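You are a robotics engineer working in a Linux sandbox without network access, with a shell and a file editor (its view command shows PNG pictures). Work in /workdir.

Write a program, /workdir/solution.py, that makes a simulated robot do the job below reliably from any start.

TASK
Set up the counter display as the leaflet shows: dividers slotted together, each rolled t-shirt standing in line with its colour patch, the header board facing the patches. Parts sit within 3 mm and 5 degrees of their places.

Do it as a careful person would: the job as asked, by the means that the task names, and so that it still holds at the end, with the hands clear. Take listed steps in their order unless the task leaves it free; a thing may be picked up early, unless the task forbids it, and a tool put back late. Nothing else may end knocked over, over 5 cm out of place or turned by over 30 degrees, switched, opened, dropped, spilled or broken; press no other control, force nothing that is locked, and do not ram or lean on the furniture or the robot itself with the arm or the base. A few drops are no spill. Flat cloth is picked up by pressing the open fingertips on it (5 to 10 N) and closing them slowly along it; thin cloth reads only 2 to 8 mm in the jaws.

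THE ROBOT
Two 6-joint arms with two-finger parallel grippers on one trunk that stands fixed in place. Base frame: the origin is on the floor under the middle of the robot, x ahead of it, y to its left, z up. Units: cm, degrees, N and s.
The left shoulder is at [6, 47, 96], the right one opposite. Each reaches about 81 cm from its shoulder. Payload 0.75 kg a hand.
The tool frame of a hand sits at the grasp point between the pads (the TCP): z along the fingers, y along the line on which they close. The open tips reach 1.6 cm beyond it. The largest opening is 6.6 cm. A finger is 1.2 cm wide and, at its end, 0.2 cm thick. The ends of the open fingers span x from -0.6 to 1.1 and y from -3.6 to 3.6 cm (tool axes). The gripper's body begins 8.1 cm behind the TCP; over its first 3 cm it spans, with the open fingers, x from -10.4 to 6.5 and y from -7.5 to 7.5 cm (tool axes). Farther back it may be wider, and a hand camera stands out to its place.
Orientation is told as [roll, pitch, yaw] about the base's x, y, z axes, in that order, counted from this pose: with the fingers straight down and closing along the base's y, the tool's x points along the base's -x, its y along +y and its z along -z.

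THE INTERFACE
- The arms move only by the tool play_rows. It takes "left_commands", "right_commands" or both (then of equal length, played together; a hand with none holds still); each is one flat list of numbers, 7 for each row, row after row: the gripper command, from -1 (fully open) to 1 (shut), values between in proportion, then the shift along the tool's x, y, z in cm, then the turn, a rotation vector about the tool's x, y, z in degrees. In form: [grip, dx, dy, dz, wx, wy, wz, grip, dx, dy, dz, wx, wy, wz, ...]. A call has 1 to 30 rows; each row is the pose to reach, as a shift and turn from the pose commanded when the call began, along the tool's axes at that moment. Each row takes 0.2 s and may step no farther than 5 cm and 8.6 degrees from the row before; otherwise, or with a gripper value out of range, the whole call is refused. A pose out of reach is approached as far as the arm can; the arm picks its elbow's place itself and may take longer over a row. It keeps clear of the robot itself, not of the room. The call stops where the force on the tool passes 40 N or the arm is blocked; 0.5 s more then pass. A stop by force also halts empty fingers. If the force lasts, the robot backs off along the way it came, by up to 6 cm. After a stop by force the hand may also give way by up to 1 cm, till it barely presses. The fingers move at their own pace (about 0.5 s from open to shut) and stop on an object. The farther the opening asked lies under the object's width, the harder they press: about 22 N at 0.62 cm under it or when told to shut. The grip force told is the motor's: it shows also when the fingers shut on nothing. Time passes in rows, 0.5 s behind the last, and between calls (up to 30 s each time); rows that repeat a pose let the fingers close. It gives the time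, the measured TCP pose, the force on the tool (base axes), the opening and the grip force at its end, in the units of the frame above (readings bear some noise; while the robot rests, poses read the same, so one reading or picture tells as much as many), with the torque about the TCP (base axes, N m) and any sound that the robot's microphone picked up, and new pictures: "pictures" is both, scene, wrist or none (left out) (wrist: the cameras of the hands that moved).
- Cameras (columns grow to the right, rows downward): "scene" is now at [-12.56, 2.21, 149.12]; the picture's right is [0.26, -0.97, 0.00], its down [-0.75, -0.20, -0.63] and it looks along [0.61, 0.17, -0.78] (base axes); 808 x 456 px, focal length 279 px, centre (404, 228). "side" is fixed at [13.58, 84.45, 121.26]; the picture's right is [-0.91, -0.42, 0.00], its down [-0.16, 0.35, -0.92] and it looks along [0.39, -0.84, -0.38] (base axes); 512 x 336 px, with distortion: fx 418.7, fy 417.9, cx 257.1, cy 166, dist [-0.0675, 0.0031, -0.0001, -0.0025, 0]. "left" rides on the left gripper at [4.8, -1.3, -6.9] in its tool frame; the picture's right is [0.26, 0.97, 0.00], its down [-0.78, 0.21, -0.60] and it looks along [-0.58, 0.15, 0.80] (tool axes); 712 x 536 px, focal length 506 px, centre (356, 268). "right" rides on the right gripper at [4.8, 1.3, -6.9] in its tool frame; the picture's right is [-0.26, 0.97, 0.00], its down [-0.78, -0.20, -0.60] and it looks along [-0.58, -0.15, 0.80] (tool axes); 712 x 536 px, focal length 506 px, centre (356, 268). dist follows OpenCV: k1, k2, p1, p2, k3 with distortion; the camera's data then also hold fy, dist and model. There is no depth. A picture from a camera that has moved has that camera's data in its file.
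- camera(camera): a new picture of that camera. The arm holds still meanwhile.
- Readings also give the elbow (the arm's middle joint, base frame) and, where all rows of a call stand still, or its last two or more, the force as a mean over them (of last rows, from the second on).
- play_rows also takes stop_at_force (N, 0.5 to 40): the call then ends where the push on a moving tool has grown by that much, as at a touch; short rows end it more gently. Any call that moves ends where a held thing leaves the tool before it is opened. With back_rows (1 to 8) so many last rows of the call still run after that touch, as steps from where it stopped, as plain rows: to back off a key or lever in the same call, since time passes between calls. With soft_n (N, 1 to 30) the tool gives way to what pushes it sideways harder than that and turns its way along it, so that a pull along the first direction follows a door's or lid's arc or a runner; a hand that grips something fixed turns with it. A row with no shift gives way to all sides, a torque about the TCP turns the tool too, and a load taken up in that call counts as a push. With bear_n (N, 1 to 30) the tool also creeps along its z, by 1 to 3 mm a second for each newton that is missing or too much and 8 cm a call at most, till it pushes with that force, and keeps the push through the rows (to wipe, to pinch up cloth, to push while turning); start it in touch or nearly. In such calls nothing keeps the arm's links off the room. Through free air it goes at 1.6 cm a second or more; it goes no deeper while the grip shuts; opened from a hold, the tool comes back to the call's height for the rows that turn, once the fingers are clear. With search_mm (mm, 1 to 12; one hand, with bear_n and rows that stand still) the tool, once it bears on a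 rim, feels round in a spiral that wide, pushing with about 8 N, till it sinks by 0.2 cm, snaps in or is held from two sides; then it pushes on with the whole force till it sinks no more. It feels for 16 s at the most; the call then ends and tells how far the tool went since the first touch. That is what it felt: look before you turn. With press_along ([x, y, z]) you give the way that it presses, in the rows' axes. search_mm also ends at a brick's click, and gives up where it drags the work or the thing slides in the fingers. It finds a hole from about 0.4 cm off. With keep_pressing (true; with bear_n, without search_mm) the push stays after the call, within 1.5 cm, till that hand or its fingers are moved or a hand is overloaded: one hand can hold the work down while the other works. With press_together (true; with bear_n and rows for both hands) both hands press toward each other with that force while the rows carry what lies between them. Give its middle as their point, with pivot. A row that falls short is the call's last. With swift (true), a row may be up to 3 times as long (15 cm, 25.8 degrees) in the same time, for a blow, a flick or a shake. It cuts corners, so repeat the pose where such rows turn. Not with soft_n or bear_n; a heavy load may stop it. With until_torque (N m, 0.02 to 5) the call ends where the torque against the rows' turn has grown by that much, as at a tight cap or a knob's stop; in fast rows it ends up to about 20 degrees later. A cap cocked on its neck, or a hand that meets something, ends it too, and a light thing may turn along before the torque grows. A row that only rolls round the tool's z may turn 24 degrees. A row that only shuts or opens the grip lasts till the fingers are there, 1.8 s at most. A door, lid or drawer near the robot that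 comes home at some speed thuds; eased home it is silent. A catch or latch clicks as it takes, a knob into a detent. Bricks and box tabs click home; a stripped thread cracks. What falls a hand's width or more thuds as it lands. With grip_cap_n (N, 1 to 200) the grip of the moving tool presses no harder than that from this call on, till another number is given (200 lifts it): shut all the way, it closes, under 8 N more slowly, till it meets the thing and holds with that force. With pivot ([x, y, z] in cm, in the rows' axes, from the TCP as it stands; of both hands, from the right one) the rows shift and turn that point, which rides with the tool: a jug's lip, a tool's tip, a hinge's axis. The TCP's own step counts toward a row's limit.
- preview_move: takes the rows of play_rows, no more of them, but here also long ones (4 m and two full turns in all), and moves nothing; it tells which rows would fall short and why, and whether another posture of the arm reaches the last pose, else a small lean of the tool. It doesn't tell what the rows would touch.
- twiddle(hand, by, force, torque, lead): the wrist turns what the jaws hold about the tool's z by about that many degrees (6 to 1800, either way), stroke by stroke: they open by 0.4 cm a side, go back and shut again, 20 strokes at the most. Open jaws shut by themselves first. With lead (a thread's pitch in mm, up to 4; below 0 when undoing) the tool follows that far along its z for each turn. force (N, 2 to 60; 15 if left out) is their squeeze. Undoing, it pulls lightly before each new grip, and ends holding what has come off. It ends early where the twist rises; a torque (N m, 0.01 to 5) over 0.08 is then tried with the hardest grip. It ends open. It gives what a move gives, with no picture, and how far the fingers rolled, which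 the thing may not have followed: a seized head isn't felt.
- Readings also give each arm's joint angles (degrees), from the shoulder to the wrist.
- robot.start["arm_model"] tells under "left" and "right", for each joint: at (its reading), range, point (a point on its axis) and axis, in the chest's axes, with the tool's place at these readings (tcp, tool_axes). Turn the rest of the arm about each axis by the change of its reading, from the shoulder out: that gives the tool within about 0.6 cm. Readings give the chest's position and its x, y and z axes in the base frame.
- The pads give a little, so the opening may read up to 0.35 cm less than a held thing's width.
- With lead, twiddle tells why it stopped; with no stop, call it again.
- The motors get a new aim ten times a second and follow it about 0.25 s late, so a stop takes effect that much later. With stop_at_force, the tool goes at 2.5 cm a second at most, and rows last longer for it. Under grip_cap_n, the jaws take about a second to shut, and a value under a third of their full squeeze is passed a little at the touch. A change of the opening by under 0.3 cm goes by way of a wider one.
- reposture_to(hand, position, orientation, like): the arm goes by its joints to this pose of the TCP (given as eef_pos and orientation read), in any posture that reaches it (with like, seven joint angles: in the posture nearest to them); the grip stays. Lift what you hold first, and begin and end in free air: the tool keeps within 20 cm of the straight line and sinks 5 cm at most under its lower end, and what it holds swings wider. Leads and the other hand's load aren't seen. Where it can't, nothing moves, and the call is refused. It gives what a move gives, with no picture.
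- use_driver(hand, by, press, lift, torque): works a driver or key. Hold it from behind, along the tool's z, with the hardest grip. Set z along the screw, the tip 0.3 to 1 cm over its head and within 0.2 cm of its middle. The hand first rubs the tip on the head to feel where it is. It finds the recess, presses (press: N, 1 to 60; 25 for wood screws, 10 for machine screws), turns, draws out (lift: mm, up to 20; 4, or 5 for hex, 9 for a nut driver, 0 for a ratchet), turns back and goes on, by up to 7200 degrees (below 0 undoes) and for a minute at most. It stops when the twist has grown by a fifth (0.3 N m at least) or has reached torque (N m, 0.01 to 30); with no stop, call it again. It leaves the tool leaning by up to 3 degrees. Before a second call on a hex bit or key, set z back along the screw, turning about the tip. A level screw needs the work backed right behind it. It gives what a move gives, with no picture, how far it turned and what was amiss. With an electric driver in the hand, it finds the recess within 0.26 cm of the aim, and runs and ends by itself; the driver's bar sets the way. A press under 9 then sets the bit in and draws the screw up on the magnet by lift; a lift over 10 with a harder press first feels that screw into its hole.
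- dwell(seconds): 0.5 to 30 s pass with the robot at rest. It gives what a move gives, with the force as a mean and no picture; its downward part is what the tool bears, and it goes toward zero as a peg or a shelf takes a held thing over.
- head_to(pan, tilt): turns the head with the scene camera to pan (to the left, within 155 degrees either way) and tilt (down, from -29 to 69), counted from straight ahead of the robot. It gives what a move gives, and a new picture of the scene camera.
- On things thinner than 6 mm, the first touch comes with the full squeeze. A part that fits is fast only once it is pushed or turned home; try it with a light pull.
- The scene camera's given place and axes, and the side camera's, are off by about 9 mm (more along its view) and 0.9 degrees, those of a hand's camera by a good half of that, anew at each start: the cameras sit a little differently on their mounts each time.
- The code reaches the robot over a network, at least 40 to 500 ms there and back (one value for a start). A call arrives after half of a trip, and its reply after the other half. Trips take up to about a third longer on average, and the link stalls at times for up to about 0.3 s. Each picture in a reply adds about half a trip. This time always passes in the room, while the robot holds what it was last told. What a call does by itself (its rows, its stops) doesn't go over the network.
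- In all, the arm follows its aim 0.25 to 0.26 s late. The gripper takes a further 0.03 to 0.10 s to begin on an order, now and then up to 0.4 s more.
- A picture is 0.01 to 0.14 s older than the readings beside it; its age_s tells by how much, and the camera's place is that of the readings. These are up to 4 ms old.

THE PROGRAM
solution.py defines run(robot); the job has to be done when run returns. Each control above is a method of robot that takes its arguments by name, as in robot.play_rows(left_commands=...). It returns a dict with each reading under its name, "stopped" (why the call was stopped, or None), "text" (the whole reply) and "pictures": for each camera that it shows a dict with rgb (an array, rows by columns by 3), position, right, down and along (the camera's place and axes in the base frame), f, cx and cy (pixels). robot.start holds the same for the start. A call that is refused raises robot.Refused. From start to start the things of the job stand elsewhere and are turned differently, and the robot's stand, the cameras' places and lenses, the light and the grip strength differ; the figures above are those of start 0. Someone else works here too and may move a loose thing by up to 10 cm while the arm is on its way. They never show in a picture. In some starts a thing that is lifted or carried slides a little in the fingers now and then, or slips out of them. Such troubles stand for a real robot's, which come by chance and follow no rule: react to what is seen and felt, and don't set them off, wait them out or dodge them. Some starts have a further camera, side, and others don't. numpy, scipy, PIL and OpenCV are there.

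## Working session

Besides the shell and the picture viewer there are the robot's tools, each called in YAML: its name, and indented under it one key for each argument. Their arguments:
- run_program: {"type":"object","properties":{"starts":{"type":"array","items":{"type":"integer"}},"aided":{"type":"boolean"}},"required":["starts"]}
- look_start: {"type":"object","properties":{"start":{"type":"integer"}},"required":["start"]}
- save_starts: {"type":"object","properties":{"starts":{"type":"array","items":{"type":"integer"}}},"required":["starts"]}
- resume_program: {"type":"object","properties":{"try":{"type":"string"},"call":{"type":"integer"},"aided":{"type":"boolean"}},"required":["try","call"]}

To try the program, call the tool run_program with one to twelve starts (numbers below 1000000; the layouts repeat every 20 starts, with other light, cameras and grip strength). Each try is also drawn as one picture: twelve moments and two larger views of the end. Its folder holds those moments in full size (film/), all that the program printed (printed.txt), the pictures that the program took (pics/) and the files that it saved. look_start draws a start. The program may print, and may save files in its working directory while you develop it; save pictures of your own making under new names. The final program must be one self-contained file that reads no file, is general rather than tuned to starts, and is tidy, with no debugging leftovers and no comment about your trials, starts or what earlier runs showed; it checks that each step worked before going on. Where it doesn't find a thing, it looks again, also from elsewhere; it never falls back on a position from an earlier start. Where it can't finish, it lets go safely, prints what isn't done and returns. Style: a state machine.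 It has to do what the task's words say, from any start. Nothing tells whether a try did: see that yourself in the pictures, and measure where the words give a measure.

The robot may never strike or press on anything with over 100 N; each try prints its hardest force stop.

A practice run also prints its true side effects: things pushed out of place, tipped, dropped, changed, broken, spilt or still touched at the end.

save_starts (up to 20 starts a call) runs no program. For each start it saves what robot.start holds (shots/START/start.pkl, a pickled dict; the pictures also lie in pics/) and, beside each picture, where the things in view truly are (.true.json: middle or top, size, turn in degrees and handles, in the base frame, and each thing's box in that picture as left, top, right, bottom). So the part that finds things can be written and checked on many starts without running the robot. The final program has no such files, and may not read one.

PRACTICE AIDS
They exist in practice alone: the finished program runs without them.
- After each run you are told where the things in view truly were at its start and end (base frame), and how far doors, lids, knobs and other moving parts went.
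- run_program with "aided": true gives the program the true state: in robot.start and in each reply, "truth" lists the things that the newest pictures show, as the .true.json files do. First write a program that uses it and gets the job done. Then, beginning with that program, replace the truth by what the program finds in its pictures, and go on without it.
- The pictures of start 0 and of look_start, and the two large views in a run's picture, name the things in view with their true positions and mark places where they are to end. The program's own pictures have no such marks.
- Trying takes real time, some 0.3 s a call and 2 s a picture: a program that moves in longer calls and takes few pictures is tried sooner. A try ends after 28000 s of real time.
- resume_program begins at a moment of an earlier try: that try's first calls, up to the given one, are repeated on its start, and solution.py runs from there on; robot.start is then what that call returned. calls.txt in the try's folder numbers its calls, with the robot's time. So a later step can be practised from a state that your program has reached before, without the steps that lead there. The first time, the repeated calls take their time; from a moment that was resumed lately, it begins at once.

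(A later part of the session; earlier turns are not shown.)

run_program:
  starts: [53,54,55,56,57,58,59,60,61,62,63,64]

```text
start 53: the program ran to its end; ended at 2165 s after 515 calls; force stops 0; side effects: none; picture: runs/014_start53/film.png
truly, at the start (base frame, cm): long divider middle [43.7, 33.0, 78.0], turned -90.0 degrees; long divider middle [59.3, 33.0, 78.0], turned -90.0 degrees; short divider middle [38.5, 33.0, 78.0], turned -90.0 degrees; short divider middle [48.9, 33.0, 78.0], turned -90.0 degrees; short divider middle [54.1, 33.0, 78.0], turned -90.0 degrees; header board middle [64.5, 33.0, 83.4], turned -90.0 degrees; rolled pink t-shirt middle [61.5, -29.1, 79.7], turned -115.0 degrees; rolled pink t-shirt middle [61.5, -13.5, 79.7], turned -90.0 degrees; rolled pink t-shirt middle [61.5, -21.3, 79.7], turned -65.0 degrees; rolled yellow t-shirt middle [61.5, -36.9, 79.7], turned -40.0 degrees; rolled yellow t-shirt middle [41.5, -13.5, 79.7], turned -140.0 degrees; rolled yellow t-shirt middle [51.5, -29.1, 79.7], turned -115.0 degrees; rolled green t-shirt middle [41.5, -36.9, 79.7], turned -90.0 degrees; rolled green t-shirt middle [41.5, -29.1, 79.7], turned -65.0 degrees; rolled green t-shirt middle [51.5, -36.9, 79.7], turned -40.0 degrees; rolled blue t-shirt middle [41.5, -21.3, 79.7], turned -140.0 degrees
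truly, at the end (base frame, cm): long divider middle [54.0, 3.9, 78.6], turned -90.0 degrees; long divider middle [48.7, 4.0, 78.6], turned -90.0 degrees; short divider middle [51.3, -1.3, 78.6], turned -1.0 degrees; short divider middle [51.3, 9.3, 78.6], turned -1.0 degrees; short divider middle [51.3, 4.0, 78.6], turned -1.0 degrees; header board middle [59.3, 4.1, 84.0], turned -90.0 degrees; rolled pink t-shirt middle [56.6, 12.0, 80.3], turned -65.0 degrees; rolled pink t-shirt middle [46.0, 12.0, 80.3], turned -110.0 degrees; rolled pink t-shirt middle [51.3, 11.9, 80.3], turned -5.0 degrees; rolled yellow t-shirt middle [51.3, 6.7, 80.3], turned -40.0 degrees; rolled yellow t-shirt middle [56.6, 6.4, 80.3], turned -161.0 degrees; rolled yellow t-shirt middle [46.0, 6.7, 80.3], turned -146.0 degrees; rolled green t-shirt middle [45.9, 1.4, 80.3], turned 0.0 degrees; rolled green t-shirt middle [51.3, 1.5, 80.3], turned -95.0 degrees; rolled green t-shirt middle [56.5, 1.4, 80.3], turned -50.0 degrees; rolled blue t-shirt middle [46.0, -3.9, 80.3], turned -180.0 degrees
t-shirt at (5.1, 2.6) in the tray: it is 0.24 cm and 0.0 degrees off
t-shirt at (5.1, 2.6) in the tray: no part is found that can be brought there
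t-shirt at (-0.2, -2.6) in the tray: the part catches on its way in
calls 515 done 18 cpu 634

start 54: the program ran to its end; ended at 2553 s after 574 calls; force stops 0; side effects: none; picture: runs/014_start54/film.png
truly, at the start (base frame, cm): long divider middle [43.7, 33.0, 78.0], turned -90.0 degrees; long divider middle [59.3, 33.0, 78.0], turned -90.0 degrees; short divider middle [38.5, 33.0, 78.0], turned -90.0 degrees; short divider middle [48.9, 33.0, 78.0], turned -90.0 degrees; short divider middle [54.1, 33.0, 78.0], turned -90.0 degrees; header board middle [64.5, 33.0, 83.4], turned -90.0 degrees; rolled pink t-shirt middle [61.5, -29.1, 79.7], turned -115.0 degrees; rolled pink t-shirt middle [61.5, -13.5, 79.7], turned -90.0 degrees; rolled pink t-shirt middle [61.5, -21.3, 79.7], turned -65.0 degrees; rolled yellow t-shirt middle [61.5, -36.9, 79.7], turned -40.0 degrees; rolled yellow t-shirt middle [41.5, -13.5, 79.7], turned -140.0 degrees; rolled yellow t-shirt middle [51.5, -29.1, 79.7], turned -115.0 degrees; rolled green t-shirt middle [41.5, -36.9, 79.7], turned -90.0 degrees; rolled green t-shirt middle [41.5, -29.1, 79.7], turned -65.0 degrees; rolled green t-shirt middle [51.5, -36.9, 79.7], turned -40.0 degrees; rolled blue t-shirt middle [41.5, -21.3, 79.7], turned -140.0 degrees
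truly, at the end (base frame, cm): long divider middle [53.8, 4.0, 78.6], turned -90.0 degrees; long divider middle [48.5, 4.0, 78.6], turned -90.0 degrees; short divider middle [51.2, -1.3, 78.6], turned 0.0 degrees; short divider middle [51.2, 9.4, 78.6], turned 0.0 degrees; short divider middle [51.2, 4.0, 78.6], turned 0.0 degrees; header board middle [59.2, 4.0, 84.0], turned -90.0 degrees; rolled pink t-shirt middle [51.0, 11.9, 80.3], turned -85.0 degrees; rolled pink t-shirt middle [45.9, 12.0, 80.3], turned 10.0 degrees; rolled pink t-shirt middle [56.3, 11.9, 80.3], turned -85.0 degrees; rolled yellow t-shirt middle [51.1, 6.8, 80.3], turned -50.0 degrees; rolled yellow t-shirt middle [56.5, 6.7, 80.3], turned -90.0 degrees; rolled yellow t-shirt middle [45.9, 6.7, 80.3], turned -134.0 degrees; rolled green t-shirt middle [51.1, 1.4, 80.3], turned -119.0 degrees; rolled green t-shirt middle [46.0, 1.4, 80.3], turned -80.0 degrees; rolled green t-shirt middle [56.5, 1.4, 80.3], turned -65.0 degrees; rolled blue t-shirt middle [45.8, -3.9, 80.3], turned -159.0 degrees
short divider at (-0.2, -5.3) in the tray: no part is found that can be brought there
t-shirt at (5.1, -2.6) in the tray: stopped in row 9 (right hand): the held thing left the tool; the commanded pose is now the measured one
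calls 574 done 18 cpu 850

start 55: the program ran to its end; ended at 1145 s after 217 calls; force stops 0; side effects: red sock was pushed out of place; red sock was pushed out of place; picture: runs/014_start55/film.png
truly, at the start (base frame, cm): long divider middle [43.7, 33.0, 78.0], turned -90.0 degrees; long divider middle [59.3, 33.0, 78.0], turned -90.0 degrees; short divider middle [38.5, 33.0, 78.0], turned -90.0 degrees; short divider middle [48.9, 33.0, 78.0], turned -90.0 degrees; short divider middle [54.1, 33.0, 78.0], turned -90.0 degrees; header board middle [64.5, 33.0, 83.4], turned -90.0 degrees; rolled pink t-shirt middle [61.5, -29.1, 79.7], turned -115.0 degrees; rolled pink t-shirt middle [61.5, -13.5, 79.7], turned -90.0 degrees; rolled pink t-shirt middle [61.5, -21.3, 79.7], turned -65.0 degrees; rolled yellow t-shirt middle [61.5, -36.9, 79.7], turned -40.0 degrees; rolled yellow t-shirt middle [41.5, -13.5, 79.7], turned -140.0 degrees; rolled yellow t-shirt middle [51.5, -29.1, 79.7], turned -115.0 degrees; rolled green t-shirt middle [41.5, -36.9, 79.7], turned -90.0 degrees; rolled green t-shirt middle [41.5, -29.1, 79.7], turned -65.0 degrees; rolled green t-shirt middle [51.5, -36.9, 79.7], turned -40.0 degrees; rolled blue t-shirt middle [41.5, -21.3, 79.7], turned -140.0 degrees
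truly, at the end (base frame, cm): long divider middle [46.1, 24.5, 76.6], turned -68.0 degrees; long divider middle [54.2, 1.6, 78.6], turned -88.0 degrees; short divider middle [38.5, 33.0, 78.0], turned -90.0 degrees; short divider middle [48.9, 33.0, 78.0], turned -90.0 degrees; short divider middle [54.1, 33.0, 78.0], turned -90.0 degrees; header board middle [64.5, 33.0, 83.4], turned -90.0 degrees; rolled pink t-shirt middle [61.5, -29.1, 79.7], turned -115.0 degrees; rolled pink t-shirt middle [65.7, -18.5, 77.4], turned -142.0 degrees; rolled pink t-shirt middle [61.5, -21.3, 79.7], turned -65.0 degrees; rolled yellow t-shirt middle [61.5, -36.9, 79.7], turned -40.0 degrees; rolled yellow t-shirt middle [41.5, -13.5, 79.7], turned -140.0 degrees; rolled yellow t-shirt middle [51.5, -29.1, 79.7], turned -115.0 degrees; rolled green t-shirt middle [41.5, -36.9, 79.7], turned -90.0 degrees; rolled green t-shirt middle [41.5, -29.1, 79.7], turned -65.0 degrees; rolled green t-shirt middle [51.5, -36.9, 79.7], turned -40.0 degrees; rolled blue t-shirt middle [41.5, -21.3, 79.7], turned -140.0 degrees
long divider at (2.4, 0.0) in the tray: stopped in row 16 (left hand): the held thing left the tool; the commanded pose is now the measured one
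long divider at (-2.9, 0.0) in the tray: no part is found that can be brought there
long divider at (-2.9, 0.0) in the tray: no part is found that can be brought there
long divider at (-2.9, 0.0) in the tray: no part is found that can be brought there
long divider at (-2.9, 0.0) in the tray: the part does not get over its place
long divider at (-2.9, 0.0) in the tray: this grip no longer suits the place
long divider at (-2.9, 0.0) in the tray: the part does not get over its place
Not done: long divider at (-2.9, 0.0) in the tray
Not done: short divider at (-0.2, 5.3) in the tray
Not done: short divider at (-0.2, 0.0) in the tray
Not done: short divider at (-0.2, -5.3) in the tray
Not done: t-shirt at (5.1, 7.9) in the tray
Not done: t-shirt at (-0.2, 7.9) in the tray
Not done: t-shirt at (-5.5, 7.9) in the tray
Not done: t-shirt at (5.1, 2.6) in the tray
Not done: t-shirt at (-0.2, 2.6) in the tray
Not done: t-shirt at (-5.5, 2.6) in the tray
Not done: t-shirt at (5.1, -2.6) in the tray
Not done: t-shirt at (-0.2, -2.6) in the tray
Not done: t-shirt at (-5.5, -2.6) in the tray
Not done: t-shirt at (5.1, -7.9) in the tray
Not done: t-shirt at (-0.2, -7.9) in the tray
Not done: t-shirt at (-5.5, -7.9) in the tray
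Not done: header board at (7.8, 0.0) in the tray
calls 217 done 1 cpu 798

start 56: the program ran to its end; ended at 1831 s after 486 calls; force stops 0; side effects: none; picture: runs/014_start56/film.png
truly, at the start (base frame, cm): long divider middle [43.7, 33.0, 78.0], turned -90.0 degrees; long divider middle [59.3, 33.0, 78.0], turned -90.0 degrees; short divider middle [38.5, 33.0, 78.0], turned -90.0 degrees; short divider middle [48.9, 33.0, 78.0], turned -90.0 degrees; short divider middle [54.1, 33.0, 78.0], turned -90.0 degrees; header board middle [64.5, 33.0, 83.4], turned -90.0 degrees; rolled pink t-shirt middle [61.5, -29.1, 79.7], turned -115.0 degrees; rolled pink t-shirt middle [61.5, -13.5, 79.7], turned -90.0 degrees; rolled pink t-shirt middle [61.5, -21.3, 79.7], turned -65.0 degrees; rolled yellow t-shirt middle [61.5, -36.9, 79.7], turned -40.0 degrees; rolled yellow t-shirt middle [41.5, -13.5, 79.7], turned -140.0 degrees; rolled yellow t-shirt middle [51.5, -29.1, 79.7], turned -115.0 degrees; rolled green t-shirt middle [41.5, -36.9, 79.7], turned -90.0 degrees; rolled green t-shirt middle [41.5, -29.1, 79.7], turned -65.0 degrees; rolled green t-shirt middle [51.5, -36.9, 79.7], turned -40.0 degrees; rolled blue t-shirt middle [41.5, -21.3, 79.7], turned -140.0 degrees
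truly, at the end (base frame, cm): long divider middle [53.7, 4.1, 78.6], turned -90.0 degrees; long divider middle [48.4, 4.1, 78.6], turned -90.0 degrees; short divider middle [51.1, 9.5, 78.6], turned 0.0 degrees; short divider middle [51.1, 4.2, 78.6], turned 0.0 degrees; short divider middle [51.1, -1.2, 78.6], turned 0.0 degrees; header board middle [59.1, 4.2, 84.0], turned -90.0 degrees; rolled pink t-shirt middle [51.2, 12.2, 80.3], turned -85.0 degrees; rolled pink t-shirt middle [45.9, 12.1, 80.3], turned -110.0 degrees; rolled pink t-shirt middle [56.5, 12.1, 80.3], turned -36.0 degrees; rolled yellow t-shirt middle [51.0, 6.8, 80.3], turned -50.0 degrees; rolled yellow t-shirt middle [56.3, 6.8, 80.3], turned -160.0 degrees; rolled yellow t-shirt middle [45.8, 6.9, 80.3], turned -145.0 degrees; rolled green t-shirt middle [51.0, 1.5, 80.3], turned -120.0 degrees; rolled green t-shirt middle [45.8, 1.5, 80.3], turned -95.0 degrees; rolled green t-shirt middle [56.5, 1.5, 80.3], turned -70.0 degrees; rolled blue t-shirt middle [45.7, -3.7, 80.3], turned -170.0 degrees
t-shirt at (-5.5, 7.9) in the tray: it is 0.23 cm and 0.3 degrees off
calls 486 done 18 cpu 566

start 57: the program ran to its end; ended at 2453 s after 583 calls; force stops 0; side effects: none; picture: runs/014_start57/film.png
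truly, at the start (base frame, cm): long divider middle [43.7, 33.0, 78.0], turned -90.0 degrees; long divider middle [59.3, 33.0, 78.0], turned -90.0 degrees; short divider middle [38.5, 33.0, 78.0], turned -90.0 degrees; short divider middle [48.9, 33.0, 78.0], turned -90.0 degrees; short divider middle [54.1, 33.0, 78.0], turned -90.0 degrees; header board middle [64.5, 33.0, 83.4], turned -90.0 degrees; rolled pink t-shirt middle [61.5, -29.1, 79.7], turned -115.0 degrees; rolled pink t-shirt middle [61.5, -13.5, 79.7], turned -90.0 degrees; rolled pink t-shirt middle [61.5, -21.3, 79.7], turned -65.0 degrees; rolled yellow t-shirt middle [61.5, -36.9, 79.7], turned -40.0 degrees; rolled yellow t-shirt middle [41.5, -13.5, 79.7], turned -140.0 degrees; rolled yellow t-shirt middle [51.5, -29.1, 79.7], turned -115.0 degrees; rolled green t-shirt middle [41.5, -36.9, 79.7], turned -90.0 degrees; rolled green t-shirt middle [41.5, -29.1, 79.7], turned -65.0 degrees; rolled green t-shirt middle [51.5, -36.9, 79.7], turned -40.0 degrees; rolled blue t-shirt middle [41.5, -21.3, 79.7], turned -140.0 degrees
truly, at the end (base frame, cm): long divider middle [53.8, 4.1, 78.6], turned -90.0 degrees; long divider middle [48.5, 4.1, 78.6], turned -90.0 degrees; short divider middle [51.1, 9.4, 78.6], turned 0.0 degrees; short divider middle [51.2, 4.1, 78.6], turned 0.0 degrees; short divider middle [51.2, -1.2, 78.6], turned 0.0 degrees; header board middle [59.2, 4.2, 84.0], turned -90.0 degrees; rolled pink t-shirt middle [56.4, 12.0, 80.3], turned -85.0 degrees; rolled pink t-shirt middle [45.8, 12.0, 80.3], turned -110.0 degrees; rolled pink t-shirt middle [51.2, 12.0, 80.3], turned -35.0 degrees; rolled yellow t-shirt middle [51.1, 6.8, 80.3], turned -50.0 degrees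; rolled yellow t-shirt middle [56.4, 6.7, 80.3], turned -160.0 degrees; rolled yellow t-shirt middle [45.9, 6.7, 80.3], turned -151.0 degrees; rolled green t-shirt middle [51.2, 1.5, 80.3], turned -120.0 degrees; rolled green t-shirt middle [45.9, 1.5, 80.3], turned -95.0 degrees; rolled green t-shirt middle [56.4, 1.3, 80.3], turned -60.0 degrees; rolled blue t-shirt middle [46.0, -3.8, 80.3], turned -180.0 degrees
short divider at (-0.2, -5.3) in the tray: stopped in row 13 (left hand): the held thing left the tool; the commanded pose is now the measured one
t-shirt at (-0.2, 2.6) in the tray: it is 0.23 cm and 0.4 degrees off
t-shirt at (-5.5, 2.6) in the tray: stopped in row 9 (right hand): the held thing left the tool; the commanded pose is now the measured one
t-shirt at (5.1, -2.6) in the tray: stopped in row 9 (right hand): the held thing left the tool; the commanded pose is now the measured one
calls 583 done 18 cpu 861

start 58: the program ran to its end; ended at 1883 s after 482 calls; force stops 0; side effects: none; picture: runs/014_start58/film.png
truly, at the start (base frame, cm): long divider middle [43.7, 33.0, 78.0], turned -90.0 degrees; long divider middle [59.3, 33.0, 78.0], turned -90.0 degrees; short divider middle [38.5, 33.0, 78.0], turned -90.0 degrees; short divider middle [48.9, 33.0, 78.0], turned -90.0 degrees; short divider middle [54.1, 33.0, 78.0], turned -90.0 degrees; header board middle [64.5, 33.0, 83.4], turned -90.0 degrees; rolled pink t-shirt middle [61.5, -29.1, 79.7], turned -115.0 degrees; rolled pink t-shirt middle [61.5, -13.5, 79.7], turned -90.0 degrees; rolled pink t-shirt middle [61.5, -21.3, 79.7], turned -65.0 degrees; rolled yellow t-shirt middle [61.5, -36.9, 79.7], turned -40.0 degrees; rolled yellow t-shirt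 middle [41.5, -13.5, 79.7], turned -140.0 degrees; rolled yellow t-shirt middle [51.5, -29.1, 79.7], turned -115.0 degrees; rolled green t-shirt middle [41.5, -36.9, 79.7], turned -90.0 degrees; rolled green t-shirt middle [41.5, -29.1, 79.7], turned -65.0 degrees; rolled green t-shirt middle [51.5, -36.9, 79.7], turned -40.0 degrees; rolled blue t-shirt middle [41.5, -21.3, 79.7], turned -140.0 degrees
truly, at the end (base frame, cm): long divider middle [53.8, 4.2, 78.6], turned -90.0 degrees; long divider middle [48.5, 4.1, 78.6], turned -90.0 degrees; short divider middle [51.1, -1.1, 78.6], turned 0.0 degrees; short divider middle [51.1, 9.4, 78.6], turned 1.0 degrees; short divider middle [51.1, 4.1, 78.6], turned 0.0 degrees; header board middle [59.1, 4.2, 84.0], turned -90.0 degrees; rolled pink t-shirt middle [56.4, 12.1, 80.3], turned -104.0 degrees; rolled pink t-shirt middle [45.9, 12.0, 80.3], turned -109.0 degrees; rolled pink t-shirt middle [51.1, 12.1, 80.3], turned -15.0 degrees; rolled yellow t-shirt middle [51.2, 6.7, 80.3], turned -50.0 degrees; rolled yellow t-shirt middle [56.5, 6.8, 80.3], turned -159.0 degrees; rolled yellow t-shirt middle [45.8, 6.7, 80.3], turned -144.0 degrees; rolled green t-shirt middle [46.0, 1.3, 80.3], turned -120.0 degrees; rolled green t-shirt middle [51.2, 1.3, 80.3], turned -105.0 degrees; rolled green t-shirt middle [56.5, 1.6, 80.3], turned -69.0 degrees; rolled blue t-shirt middle [45.9, -3.7, 80.3], turned -90.0 degrees
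t-shirt at (-5.5, 7.9) in the tray: it is 0.23 cm and 0.2 degrees off
calls 482 done 18 cpu 624

start 59: the program ran to its end; ended at 1786 s after 462 calls; force stops 0; side effects: none; picture: runs/014_start59/film.png
truly, at the start (base frame, cm): long divider middle [43.7, 33.0, 78.0], turned -90.0 degrees; long divider middle [59.3, 33.0, 78.0], turned -90.0 degrees; short divider middle [38.5, 33.0, 78.0], turned -90.0 degrees; short divider middle [48.9, 33.0, 78.0], turned -90.0 degrees; short divider middle [54.1, 33.0, 78.0], turned -90.0 degrees; header board middle [64.5, 33.0, 83.4], turned -90.0 degrees; rolled pink t-shirt middle [61.5, -29.1, 79.7], turned -115.0 degrees; rolled pink t-shirt middle [61.5, -13.5, 79.7], turned -90.0 degrees; rolled pink t-shirt middle [61.5, -21.3, 79.7], turned -65.0 degrees; rolled yellow t-shirt middle [61.5, -36.9, 79.7], turned -40.0 degrees; rolled yellow t-shirt middle [41.5, -13.5, 79.7], turned -140.0 degrees; rolled yellow t-shirt middle [51.5, -29.1, 79.7], turned -115.0 degrees; rolled green t-shirt middle [41.5, -36.9, 79.7], turned -90.0 degrees; rolled green t-shirt middle [41.5, -29.1, 79.7], turned -65.0 degrees; rolled green t-shirt middle [51.5, -36.9, 79.7], turned -40.0 degrees; rolled blue t-shirt middle [41.5, -21.3, 79.7], turned -140.0 degrees
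truly, at the end (base frame, cm): long divider middle [53.8, 4.1, 78.6], turned -90.0 degrees; long divider middle [48.6, 4.1, 78.6], turned -90.0 degrees; short divider middle [51.2, 9.4, 78.6], turned 0.0 degrees; short divider middle [51.2, 4.1, 78.6], turned 1.0 degrees; short divider middle [51.2, -1.3, 78.6], turned 0.0 degrees; header board middle [59.2, 4.1, 84.0], turned -90.0 degrees; rolled pink t-shirt middle [56.3, 12.1, 80.3], turned -85.0 degrees; rolled pink t-shirt middle [45.9, 12.1, 80.3], turned -110.0 degrees; rolled pink t-shirt middle [51.3, 12.0, 80.3], turned -16.0 degrees; rolled yellow t-shirt middle [51.1, 6.7, 80.3], turned -60.0 degrees; rolled yellow t-shirt middle [56.6, 6.8, 80.3], turned -159.0 degrees; rolled yellow t-shirt middle [45.8, 6.6, 80.3], turned -145.0 degrees; rolled green t-shirt middle [46.0, 1.4, 80.3], turned 0.0 degrees; rolled green t-shirt middle [51.2, 1.4, 80.3], turned -105.0 degrees; rolled green t-shirt middle [56.5, 1.4, 80.3], turned -60.0 degrees; rolled blue t-shirt middle [45.9, -4.0, 80.3], turned -90.0 degrees
calls 462 done 18 cpu 563

start 60: the program ran to its end; ended at 1906 s after 465 calls; force stops 0; side effects: none; picture: runs/014_start60/film.png
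truly, at the start (base frame, cm): long divider middle [43.7, 33.0, 78.0], turned -90.0 degrees; long divider middle [59.3, 33.0, 78.0], turned -90.0 degrees; short divider middle [38.5, 33.0, 78.0], turned -90.0 degrees; short divider middle [48.9, 33.0, 78.0], turned -90.0 degrees; short divider middle [54.1, 33.0, 78.0], turned -90.0 degrees; header board middle [64.5, 33.0, 83.4], turned -90.0 degrees; rolled pink t-shirt middle [61.5, -29.1, 79.7], turned -115.0 degrees; rolled pink t-shirt middle [61.5, -13.5, 79.7], turned -90.0 degrees; rolled pink t-shirt middle [61.5, -21.3, 79.7], turned -65.0 degrees; rolled yellow t-shirt middle [61.5, -36.9, 79.7], turned -40.0 degrees; rolled yellow t-shirt middle [41.5, -13.5, 79.7], turned -140.0 degrees; rolled yellow t-shirt middle [51.5, -29.1, 79.7], turned -115.0 degrees; rolled green t-shirt middle [41.5, -36.9, 79.7], turned -90.0 degrees; rolled green t-shirt middle [41.5, -29.1, 79.7], turned -65.0 degrees; rolled green t-shirt middle [51.5, -36.9, 79.7], turned -40.0 degrees; rolled blue t-shirt middle [41.5, -21.3, 79.7], turned -140.0 degrees
truly, at the end (base frame, cm): long divider middle [53.9, 4.1, 78.6], turned -90.0 degrees; long divider middle [48.6, 4.0, 78.6], turned -90.0 degrees; short divider middle [51.2, -1.3, 78.6], turned 0.0 degrees; short divider middle [51.2, 9.4, 78.6], turned 1.0 degrees; short divider middle [51.2, 4.1, 78.6], turned 0.0 degrees; header board middle [59.2, 4.1, 84.0], turned -90.0 degrees; rolled pink t-shirt middle [56.6, 12.0, 80.3], turned -85.0 degrees; rolled pink t-shirt middle [45.9, 12.0, 80.3], turned -110.0 degrees; rolled pink t-shirt middle [51.2, 12.0, 80.3], turned -25.0 degrees; rolled yellow t-shirt middle [51.2, 6.7, 80.3], turned -40.0 degrees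; rolled yellow t-shirt middle [56.6, 6.8, 80.3], turned -159.0 degrees; rolled yellow t-shirt middle [45.9, 6.8, 80.3], turned -145.0 degrees; rolled green t-shirt middle [46.0, 1.4, 80.3], turned 0.0 degrees; rolled green t-shirt middle [51.1, 1.5, 80.3], turned -95.0 degrees; rolled green t-shirt middle [56.6, 1.6, 80.3], turned -61.0 degrees; rolled blue t-shirt middle [45.9, -3.8, 80.3], turned -80.0 degrees
calls 465 done 18 cpu 574

start 61: the program ran to its end; ended at 1966 s after 491 calls; force stops 0; side effects: none; picture: runs/014_start61/film.png
truly, at the start (base frame, cm): long divider middle [43.7, 33.0, 78.0], turned -90.0 degrees; long divider middle [59.3, 33.0, 78.0], turned -90.0 degrees; short divider middle [38.5, 33.0, 78.0], turned -90.0 degrees; short divider middle [48.9, 33.0, 78.0], turned -90.0 degrees; short divider middle [54.1, 33.0, 78.0], turned -90.0 degrees; header board middle [64.5, 33.0, 83.4], turned -90.0 degrees; rolled pink t-shirt middle [61.5, -29.1, 79.7], turned -115.0 degrees; rolled pink t-shirt middle [61.5, -13.5, 79.7], turned -90.0 degrees; rolled pink t-shirt middle [61.5, -21.3, 79.7], turned -65.0 degrees; rolled yellow t-shirt middle [61.5, -36.9, 79.7], turned -40.0 degrees; rolled yellow t-shirt middle [41.5, -13.5, 79.7], turned -140.0 degrees; rolled yellow t-shirt middle [51.5, -29.1, 79.7], turned -115.0 degrees; rolled green t-shirt middle [41.5, -36.9, 79.7], turned -90.0 degrees; rolled green t-shirt middle [41.5, -29.1, 79.7], turned -65.0 degrees; rolled green t-shirt middle [51.5, -36.9, 79.7], turned -40.0 degrees; rolled blue t-shirt middle [41.5, -21.3, 79.7], turned -140.0 degrees
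truly, at the end (base frame, cm): long divider middle [53.9, 4.0, 78.6], turned -90.0 degrees; long divider middle [48.6, 4.0, 78.6], turned -90.0 degrees; short divider middle [51.2, -1.4, 78.6], turned 0.0 degrees; short divider middle [51.2, 9.3, 78.6], turned 0.0 degrees; short divider middle [51.2, 4.0, 78.6], turned 0.0 degrees; header board middle [59.3, 4.1, 84.0], turned -90.0 degrees; rolled pink t-shirt middle [56.6, 12.0, 80.3], turned -75.0 degrees; rolled pink t-shirt middle [45.9, 12.0, 80.3], turned -113.0 degrees; rolled pink t-shirt middle [51.3, 11.9, 80.3], turned -22.0 degrees; rolled yellow t-shirt middle [51.3, 6.7, 80.3], turned -50.0 degrees; rolled yellow t-shirt middle [56.5, 6.8, 80.3], turned -160.0 degrees; rolled yellow t-shirt middle [45.8, 6.6, 80.3], turned -138.0 degrees; rolled green t-shirt middle [45.9, 1.4, 80.3], turned 10.0 degrees; rolled green t-shirt middle [51.4, 1.4, 80.3], turned -115.0 degrees; rolled green t-shirt middle [56.6, 1.5, 80.3], turned -70.0 degrees; rolled blue t-shirt middle [46.0, -3.9, 80.3], turned -80.0 degrees
t-shirt at (-0.2, 7.9) in the tray: stopped in row 9 (right hand): the held thing left the tool; the commanded pose is now the measured one
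calls 491 done 18 cpu 657

start 62: the program ran to its end; ended at 2005 s after 513 calls; force stops 0; side effects: none; picture: runs/014_start62/film.png
truly, at the start (base frame, cm): long divider middle [43.7, 33.0, 78.0], turned -90.0 degrees; long divider middle [59.3, 33.0, 78.0], turned -90.0 degrees; short divider middle [38.5, 33.0, 78.0], turned -90.0 degrees; short divider middle [48.9, 33.0, 78.0], turned -90.0 degrees; short divider middle [54.1, 33.0, 78.0], turned -90.0 degrees; header board middle [64.5, 33.0, 83.4], turned -90.0 degrees; rolled pink t-shirt middle [61.5, -29.1, 79.7], turned -115.0 degrees; rolled pink t-shirt middle [61.5, -13.5, 79.7], turned -90.0 degrees; rolled pink t-shirt middle [61.5, -21.3, 79.7], turned -65.0 degrees; rolled yellow t-shirt middle [61.5, -36.9, 79.7], turned -40.0 degrees; rolled yellow t-shirt middle [41.5, -13.5, 79.7], turned -140.0 degrees; rolled yellow t-shirt middle [51.5, -29.1, 79.7], turned -115.0 degrees; rolled green t-shirt middle [41.5, -36.9, 79.7], turned -90.0 degrees; rolled green t-shirt middle [41.5, -29.1, 79.7], turned -65.0 degrees; rolled green t-shirt middle [51.5, -36.9, 79.7], turned -40.0 degrees; rolled blue t-shirt middle [41.5, -21.3, 79.7], turned -140.0 degrees
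truly, at the end (base frame, cm): long divider middle [53.9, 4.0, 78.6], turned -90.0 degrees; long divider middle [48.7, 4.0, 78.6], turned -90.0 degrees; short divider middle [51.3, 9.3, 78.6], turned 0.0 degrees; short divider middle [51.3, 4.0, 78.6], turned 0.0 degrees; short divider middle [51.3, -1.4, 78.6], turned 0.0 degrees; header board middle [59.3, 4.1, 84.0], turned -90.0 degrees; rolled pink t-shirt middle [56.7, 12.0, 80.3], turned -75.0 degrees; rolled pink t-shirt middle [46.1, 12.0, 80.3], turned -110.0 degrees; rolled pink t-shirt middle [51.4, 12.0, 80.3], turned -5.0 degrees; rolled yellow t-shirt middle [51.2, 6.7, 80.3], turned -60.0 degrees; rolled yellow t-shirt middle [56.7, 6.8, 80.3], turned -160.0 degrees; rolled yellow t-shirt middle [45.9, 6.8, 80.3], turned -145.0 degrees; rolled green t-shirt middle [45.9, 1.4, 80.3], turned 0.0 degrees; rolled green t-shirt middle [51.3, 1.4, 80.3], turned -105.0 degrees; rolled green t-shirt middle [56.4, 1.2, 80.3], turned -80.0 degrees; rolled blue t-shirt middle [46.0, -4.0, 80.3], turned -180.0 degrees
t-shirt at (5.1, -2.6) in the tray: it is 0.32 cm and 0.9 degrees off
t-shirt at (5.1, 2.6) in the tray: it is 0.23 cm and 0.4 degrees off
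t-shirt at (5.1, 2.6) in the tray: no part is found that can be brought there
calls 513 done 18 cpu 624

start 63: the program ran to its end; ended at 1645 s after 278 calls; force stops 0; side effects: none; picture: runs/014_start63/film.png
truly, at the start (base frame, cm): long divider middle [43.7, 33.0, 78.0], turned -90.0 degrees; long divider middle [59.3, 33.0, 78.0], turned -90.0 degrees; short divider middle [38.5, 33.0, 78.0], turned -90.0 degrees; short divider middle [48.9, 33.0, 78.0], turned -90.0 degrees; short divider middle [54.1, 33.0, 78.0], turned -90.0 degrees; header board middle [64.5, 33.0, 83.4], turned -90.0 degrees; rolled pink t-shirt middle [61.5, -29.1, 79.7], turned -115.0 degrees; rolled pink t-shirt middle [61.5, -13.5, 79.7], turned -90.0 degrees; rolled pink t-shirt middle [61.5, -21.3, 79.7], turned -65.0 degrees; rolled yellow t-shirt middle [61.5, -36.9, 79.7], turned -40.0 degrees; rolled yellow t-shirt middle [41.5, -13.5, 79.7], turned -140.0 degrees; rolled yellow t-shirt middle [51.5, -29.1, 79.7], turned -115.0 degrees; rolled green t-shirt middle [41.5, -36.9, 79.7], turned -90.0 degrees; rolled green t-shirt middle [41.5, -29.1, 79.7], turned -65.0 degrees; rolled green t-shirt middle [51.5, -36.9, 79.7], turned -40.0 degrees; rolled blue t-shirt middle [41.5, -21.3, 79.7], turned -140.0 degrees
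truly, at the end (base frame, cm): long divider middle [51.4, 27.1, 77.8], turned -90.0 degrees; long divider middle [54.2, 2.7, 78.6], turned -89.0 degrees; short divider middle [38.5, 33.0, 78.0], turned -90.0 degrees; short divider middle [48.7, 33.1, 78.0], turned -90.0 degrees; short divider middle [54.3, 33.0, 78.0], turned -90.0 degrees; header board middle [64.5, 33.0, 83.4], turned -90.0 degrees; rolled pink t-shirt middle [61.5, -29.1, 79.7], turned -115.0 degrees; rolled pink t-shirt middle [61.5, -13.5, 79.7], turned -90.0 degrees; rolled pink t-shirt middle [61.5, -21.3, 79.7], turned -65.0 degrees; rolled yellow t-shirt middle [61.5, -36.9, 79.7], turned -40.0 degrees; rolled yellow t-shirt middle [41.5, -13.5, 79.7], turned -140.0 degrees; rolled yellow t-shirt middle [51.5, -29.1, 79.7], turned -115.0 degrees; rolled green t-shirt middle [41.5, -36.9, 79.7], turned -90.0 degrees; rolled green t-shirt middle [41.5, -29.1, 79.7], turned -65.0 degrees; rolled green t-shirt middle [51.5, -36.9, 79.7], turned -40.0 degrees; rolled blue t-shirt middle [41.5, -21.3, 79.7], turned -140.0 degrees
long divider at (2.4, 0.0) in the tray: stopped in row 10 (left hand): the held thing left the tool; the commanded pose is now the measured one
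long divider at (2.4, 0.0) in the tray: stopped in row 16 (left hand): the held thing left the tool; the commanded pose is now the measured one
long divider at (2.4, 0.0) in the tray: a part is not where it was
long divider at (-2.9, 0.0) in the tray: no part is found that can be brought there
long divider at (-2.9, 0.0) in the tray: no part is found that can be brought there
long divider at (-2.9, 0.0) in the tray: no part is found that can be brought there
long divider at (-2.9, 0.0) in the tray: no part is found that can be brought there
long divider at (-2.9, 0.0) in the tray: no part is found that can be brought there
long divider at (-2.9, 0.0) in the tray: no part is found that can be brought there
Not done: long divider at (-2.9, 0.0) in the tray
Not done: short divider at (-0.2, 5.3) in the tray
Not done: short divider at (-0.2, 0.0) in the tray
Not done: short divider at (-0.2, -5.3) in the tray
Not done: t-shirt at (5.1, 7.9) in the tray
Not done: t-shirt at (-0.2, 7.9) in the tray
Not done: t-shirt at (-5.5, 7.9) in the tray
Not done: t-shirt at (5.1, 2.6) in the tray
Not done: t-shirt at (-0.2, 2.6) in the tray
Not done: t-shirt at (-5.5, 2.6) in the tray
Not done: t-shirt at (5.1, -2.6) in the tray
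Not done: t-shirt at (-0.2, -2.6) in the tray
Not done: t-shirt at (-5.5, -2.6) in the tray
Not done: t-shirt at (5.1, -7.9) in the tray
Not done: t-shirt at (-0.2, -7.9) in the tray
Not done: t-shirt at (-5.5, -7.9) in the tray
Not done: header board at (7.8, 0.0) in the tray
calls 278 done 1 cpu 1399

start 64: the program ran to its end; ended at 839 s after 126 calls; force stops 0; side effects: none; picture: runs/014_start64/film.png
truly, at the start (base frame, cm): long divider middle [43.7, 33.0, 78.0], turned -90.0 degrees; long divider middle [59.3, 33.0, 78.0], turned -90.0 degrees; short divider middle [38.5, 33.0, 78.0], turned -90.0 degrees; short divider middle [48.9, 33.0, 78.0], turned -90.0 degrees; short divider middle [54.1, 33.0, 78.0], turned -90.0 degrees; header board middle [64.5, 33.0, 83.4], turned -90.0 degrees; rolled pink t-shirt middle [61.5, -29.1, 79.7], turned -115.0 degrees; rolled pink t-shirt middle [61.5, -13.5, 79.7], turned -90.0 degrees; rolled pink t-shirt middle [61.5, -21.3, 79.7], turned -65.0 degrees; rolled yellow t-shirt middle [61.5, -36.9, 79.7], turned -40.0 degrees; rolled yellow t-shirt middle [41.5, -13.5, 79.7], turned -140.0 degrees; rolled yellow t-shirt middle [51.5, -29.1, 79.7], turned -115.0 degrees; rolled green t-shirt middle [41.5, -36.9, 79.7], turned -90.0 degrees; rolled green t-shirt middle [41.5, -29.1, 79.7], turned -65.0 degrees; rolled green t-shirt middle [51.5, -36.9, 79.7], turned -40.0 degrees; rolled blue t-shirt middle [41.5, -21.3, 79.7], turned -140.0 degrees
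truly, at the end (base frame, cm): long divider middle [43.7, 32.8, 78.0], turned -90.0 degrees; long divider middle [59.3, 33.0, 78.0], turned -90.0 degrees; short divider middle [38.5, 33.0, 78.0], turned -90.0 degrees; short divider middle [48.9, 33.0, 78.0], turned -90.0 degrees; short divider middle [54.1, 33.0, 78.0], turned -90.0 degrees; header board middle [64.5, 33.0, 83.4], turned -90.0 degrees; rolled pink t-shirt middle [61.5, -32.2, 79.7], turned -116.0 degrees; rolled pink t-shirt middle [66.0, -27.6, 79.7], turned -99.0 degrees; rolled pink t-shirt middle [61.6, -27.8, 79.7], turned -84.0 degrees; rolled yellow t-shirt middle [61.5, -36.9, 79.7], turned -40.0 degrees; rolled yellow t-shirt middle [41.5, -13.5, 79.7], turned -140.0 degrees; rolled yellow t-shirt middle [51.3, -32.5, 79.7], turned -119.0 degrees; rolled green t-shirt middle [41.5, -36.9, 79.7], turned -90.0 degrees; rolled green t-shirt middle [41.5, -29.1, 79.7], turned -65.0 degrees; rolled green t-shirt middle [51.5, -36.9, 79.7], turned -40.0 degrees; rolled blue t-shirt middle [41.5, -21.3, 79.7], turned -140.0 degrees
long divider at (2.4, 0.0) in the tray: the part is not seen over the tray
long divider at (2.4, 0.0) in the tray: this grip no longer suits the place
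long divider at (2.4, 0.0) in the tray: no part is found that can be brought there
long divider at (2.4, 0.0) in the tray: no part is found that can be brought there
long divider at (2.4, 0.0) in the tray: no part is found that can be brought there
long divider at (2.4, 0.0) in the tray: no part is found that can be brought there
Not done: long divider at (2.4, 0.0) in the tray
Not done: long divider at (-2.9, 0.0) in the tray
Not done: short divider at (-0.2, 5.3) in the tray
Not done: short divider at (-0.2, 0.0) in the tray
Not done: short divider at (-0.2, -5.3) in the tray
Not done: t-shirt at (5.1, 7.9) in the tray
Not done: t-shirt at (-0.2, 7.9) in the tray
Not done: t-shirt at (-5.5, 7.9) in the tray
Not done: t-shirt at (5.1, 2.6) in the tray
Not done: t-shirt at (-0.2, 2.6) in the tray
Not done: t-shirt at (-5.5, 2.6) in the tray
Not done: t-shirt at (5.1, -2.6) in the tray
Not done: t-shirt at (-0.2, -2.6) in the tray
Not done: t-shirt at (-5.5, -2.6) in the tray
Not done: t-shirt at (5.1, -7.9) in the tray
Not done: t-shirt at (-0.2, -7.9) in the tray
Not done: t-shirt at (-5.5, -7.9) in the tray
Not done: header board at (7.8, 0.0) in the tray
calls 126 done 0 cpu 807
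```

```bash
cd /workdir; sed -n 1,200p runs/014_start64/trace.txt | grep -v "found t-sh" | cut -c1-190 | head -100
```

```text
  1 find_tray -> survey t=1
  8 STAND BY right 58 moved
 13 best of fingers [0.90 0.90]
 13  look 6 l cam 0.56 tr:0.91/903 [-0.52 0.82 0.53 0.00 0.00 0.21] 0.3s
 13  look 7 l cam 0.33 tr:0.88/439 [0.18 0.02 0.05 0.00 0.00 -0.13] 0.1s
 13  look 9 l cam 0.19 tr:0.96/706 [0.09 0.01 0.04 0.00 0.00 -0.02] 0.1s
 13  look 11 l cam 0.05 tr:0.88/648 [0.05 0.04 0.03 0.00 0.00 0.03] 0.1s
 13  look 13 l cam 0.06 tr:0.92/700 0.1s
 13  look 7 l cam 0.85 tr:0.88/439 [-0.54 0.64 0.54 0.00 0.00 0.32] 0.7s
 13  look 9 l cam 0.41 tr:0.96/706 [0.06 0.17 0.17 0.00 0.00 -0.34] 0.1s
 13  look 11 l cam 0.28 tr:0.88/648 [0.27 0.19 -0.04 0.00 0.00 0.21] 0.1s
 13  look 13 l cam 0.05 tr:0.92/700 0.1s
 13  look 6 l cam 0.06 tr:0.91/903 [0.01 -0.00 -0.12 0.00 0.00 -0.07] 0.1s
 13  look 9 l cam 0.66 tr:0.95/706 [-0.66 0.74 0.42 0.00 0.00 0.27] 0.8s
 13  look 11 l cam 0.30 tr:0.88/648 [0.25 0.17 0.21 0.00 0.00 -0.19] 0.1s
 13  look 13 l cam 0.07 tr:0.92/699 [-0.01 -0.06 0.02 0.00 0.00 -0.09] 0.1s
 13  look 6 l cam 0.09 tr:0.91/904 [-0.07 0.02 -0.13 0.00 0.00 -0.12] 0.0s
 13  look 7 l cam 0.20 tr:0.89/439 [-0.19 -0.08 0.04 0.00 0.00 -0.11] 0.1s
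 13  look 11 l cam 0.86 tr:0.88/648 [-0.40 0.54 0.64 0.00 0.00 0.35] 0.3s
 13  look 13 l cam 0.48 tr:0.92/699 [0.02 0.32 -0.04 0.00 0.00 -0.46] 0.1s
 13  look 6 l cam 0.13 tr:0.91/904 [-0.02 -0.22 -0.01 0.00 0.00 0.00] 0.1s
 13  look 7 l cam 0.19 tr:0.88/439 [-0.18 -0.03 0.06 0.00 0.00 -0.11] 0.1s
 13  look 9 l cam 0.13 tr:0.96/706 [0.05 0.04 -0.02 0.00 0.00 -0.01] 0.1s
 13 best of tray [0.90 0.90 0.90 0.90]
 14  look 14 l cam 0.06 tr:0.90/915 0.3s
 15  look 15 l cam 0.00 tr:0.83/188 0.2s
 16  look 16 l cam 0.01 tr:0.94/104 0.2s
 22 best of fingers [0.91 0.92]
 22  look 18 r cam 0.14 tr:0.93/912 [-0.05 0.11 0.06 0.00 0.00 -0.02] 0.3s
 22  look 19 r cam 0.20 tr:0.92/570 [0.07 0.03 0.01 0.00 0.00 0.09] 0.1s
 22  look 20 r cam 0.06 tr:0.93/750 [-0.04 0.03 0.04 0.00 0.00 -0.02] 0.1s
 22  look 21 r cam 0.06 tr:0.75/914 [0.01 -0.00 -0.06 0.00 0.00 -0.03] 0.1s
 22  look 22 r cam 0.04 tr:0.89/508 0.1s
 22  look 19 r cam 0.49 tr:0.92/579 [0.02 0.16 0.06 0.00 0.00 0.07] 0.5s
 22  look 20 r cam 0.15 tr:0.93/750 [-0.11 -0.06 0.22 0.00 0.00 -0.09] 0.1s
 22  look 21 r cam 0.13 tr:0.75/914 [0.08 0.08 -0.21 0.00 0.00 0.06] 0.1s
 22  look 22 r cam 0.03 tr:0.89/508 0.1s
 22  look 18 r cam 0.01 tr:0.93/911 0.1s
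 22  look 20 r cam 0.38 tr:0.93/750 [-0.04 0.14 0.09 0.00 0.00 -0.00] 0.7s
 22  look 21 r cam 0.04 tr:0.74/914 [0.05 0.03 -0.13 0.00 0.00 0.07] 0.1s
 22  look 22 r cam 0.08 tr:0.88/508 [0.05 0.03 0.07 0.00 0.00 0.06] 0.1s
 22  look 18 r cam 0.05 tr:0.93/911 0.1s
 22  look 19 r cam 0.08 tr:0.92/571 0.1s
 22  look 21 r cam 0.31 tr:0.75/914 [-0.00 0.17 0.07 0.00 0.00 0.04] 0.2s
 22  look 22 r cam 0.19 tr:0.88/508 [0.05 0.03 -0.03 0.00 0.00 0.08] 0.1s
 22  look 18 r cam 0.04 tr:0.93/911 0.1s
 22  look 19 r cam 0.12 tr:0.92/569 [-0.00 0.03 0.06 0.00 0.00 0.01] 0.1s
 22  look 20 r cam 0.02 tr:0.93/749 0.1s
 22 best of tray [0.87 0.87 0.87 0.87]
 23  look 23 r cam 0.04 tr:0.82/914 0.3s
 24  look 24 r cam 0.01 tr:0.89/247 0.2s
 25  look 25 r cam 0.01 tr:0.86/155 0.2s
 26 found long divider [44.29 32.80 75.17] -0.17 [-0.01 -0.00 1.00] 0.88 897 None
 26 found long divider [59.88 32.76 75.16] -0.30 [-0.00 -0.00 1.00] 0.87 836 None
 26 found short divider [49.50 32.78 75.13] 0.01 [-0.01 0.00 1.00] 0.88 679 None
 26 found short divider [54.71 32.78 75.09] -0.11 [-0.00 -0.00 1.00] 0.89 678 None
 26 found short divider [39.08 32.75 75.12] -0.04 [-0.00 0.00 1.00] 0.89 630 None
 26 found header board [65.09 32.69 75.14] 0.03 [-0.00 -0.00 1.00] 0.87 679 None
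 26 survey -> choose t=141
 26 == plan left lo [44.27 32.79 75.13] -> [54.39 3.75 75.74] cost 3.74 tilt 25 grip [-0.00 2.69 4.12] yaw [-90.20 -90.19] str [38.33 57.99] q 26 113 38 46; 60 45 25 64;
 27  look 27 l cam 0.01 tr:0.87/415 lo:0.92/164 [-0.01 0.01 -0.00 -0.02 0.13 -0.01] 0.8s
 28   settle [0.33 -0.05 0.05 0.01 -0.43 0.17] [0.06 0.14 -0.43 0.08 -0.22 0.10] [1.00 1.00 0.84 1.00 -1.00 -1.00]
 29   settle [0.17 -0.01 0.01 0.02 -0.24 0.20] [0.02 0.05 -0.15 0.09 -0.22 0.08] [1.00 1.00 -1.00 1.00 -1.00 1.00]
 30   settle [-0.04 -0.05 0.02 -0.18 0.12 -0.19] [-0.01 0.04 -0.07 0.11 0.27 -0.20] [0.57 1.00 -1.00 1.00 -1.00 1.00]
 33 carry -> align t=197 w 0.22
 34  look 34 r cam 0.00 tr:0.05/883 lo*:0.25/182 t-3:0.00/41 t-0:0.00/37 t-3:0.07/89 t-0:0.00/49 [-0.00 -0.00 0.00 0.00 0.00 -0.00] 0.9s
 34  look 34 r cam 0.00 tr:0.06/919 lo*:0.33/169 t-3:0.00/41 t-0:0.00/37 t-3:0.07/89 t-0:0.00/49 [-0.00 0.00 -0.00 -0.00 -0.00 -0.00] 0.8s
 34  look 34 r cam 0.00 tr:0.05/919 lo*:0.63/186 t-3:0.00/41 t-0:0.00/37 t-3:0.07/89 t-0:0.00/49 [-5.59 0.03 -5.99 -0.04 -0.27 -0.24] 1.0s
 34 SETBACK long divider at (2.4, 0.0) in the tray the part is not seen over the tray
 36  look 36 r cam 0.01 tr:0.08/918 lo*:0.36/33 t-3:0.02/42 t-0:0.00/36 t-3:0.04/89 t-0:0.00/47 0.9s
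 36  look 36 r cam 0.01 tr:0.95/506 lo*:0.51/35 t-3:0.04/23 t-0:0.00/31 t-3:0.09/56 t-0:0.00/40 0.7s
 37  look 37 r cam 0.03 tr:0.85/537 t-1:0.52/50 t-3:0.00/65 t-0:0.00/69 t-3:0.08/71 t-0:0.08/79 t-0:0.11/94 [-0.08 -0.01 0.00 -0.00 0.00 -0.01] 0.9s
 38  look 38 r cam 0.00 tr:0.96/678 t-1:0.15/54 t-3:0.12/58 t-0:0.19/77 t-3:0.02/64 t-0:0.00/76 t-0:0.23/13 [0.06 0.02 0.00 -0.00 -0.00 -0.05] 0.6s
 39  look 39 r cam 0.02 tr:0.68/253 t-1:0.37/102 t-2:0.57/14 t-3:0.12/32 t-0:0.08/66 t-0:0.00/78 t-0:0.25/102 0.9s
 40  look 40 r cam 0.01 tr:0.81/180 t-1:0.18/57 t-0:0.17/102 0.9s
 41  look 41 r cam 0.00 tr:0.94/68 t-1:0.13/82 t-3:0.00/19 t-0:0.00/30 t-0:0.00/13 0.9s
 42  look 42 r cam 0.01 tr:0.81/478 t-1:0.28/102 t-3:0.08/61 t-0:0.01/78 t-3:0.00/41 t-0:0.01/79 t-0:0.05/91 1.1s
 43  look 43 r cam 0.01 tr:0.91/718 t-1:0.20/82 t-3:0.00/60 t-0:0.00/43 t-3:0.02/63 t-0:0.00/79 t-0:0.08/12 1.4s
 45  look 45 r cam 0.01 t-1:0.52/21 t-0:0.11/55 0.5s
 46  look 46 r cam 0.00 tr:0.42/66 t-1:0.25/69 t-3:0.00/51 t-0:0.15/87 0.6s
 47 check long divider [59.89 32.74 75.09] 0.79 640
 47 check short divider [49.48 32.78 75.10] 0.77 230
 47 check short divider [54.70 32.76 75.09] 0.79 328
 47 check short divider [39.05 32.81 75.12] 0.00 0
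 47 check header board [65.05 32.73 75.16] 0.77 452
 47 check t-shirt [51.84 -29.33 75.16] 0.22 549
 47 check t-shirt [41.82 -29.30 75.18] 0.97 282
 47 check t-shirt [41.87 -13.71 75.19] 0.77 199
 47 check t-shirt [51.83 -21.54 75.17] 0.04 372
 47 check t-shirt [51.80 -37.14 75.14] 0.91 685
 47 check t-shirt [61.85 -21.56 75.14] 0.02 403
 47 check t-shirt [41.86 -21.50 75.19] 0.92 221
 47 check t-shirt [51.85 -13.75 75.18] 0.04 300
 47 check t-shirt [61.89 -13.77 75.15] 0.01 449
 47 check t-shirt [61.81 -37.18 75.11] 0.85 593
 47 check t-shirt [61.82 -29.34 75.16] 0.10 588
 47 check t-shirt [41.80 -37.10 75.13] 1.00 410
 47 search -> carry t=280 w 0.19
 47 SETBACK long divider at (2.4, 0.0) in the tray this grip no longer suits the place
 47 carry -> put_back t=280 w 0.19
```

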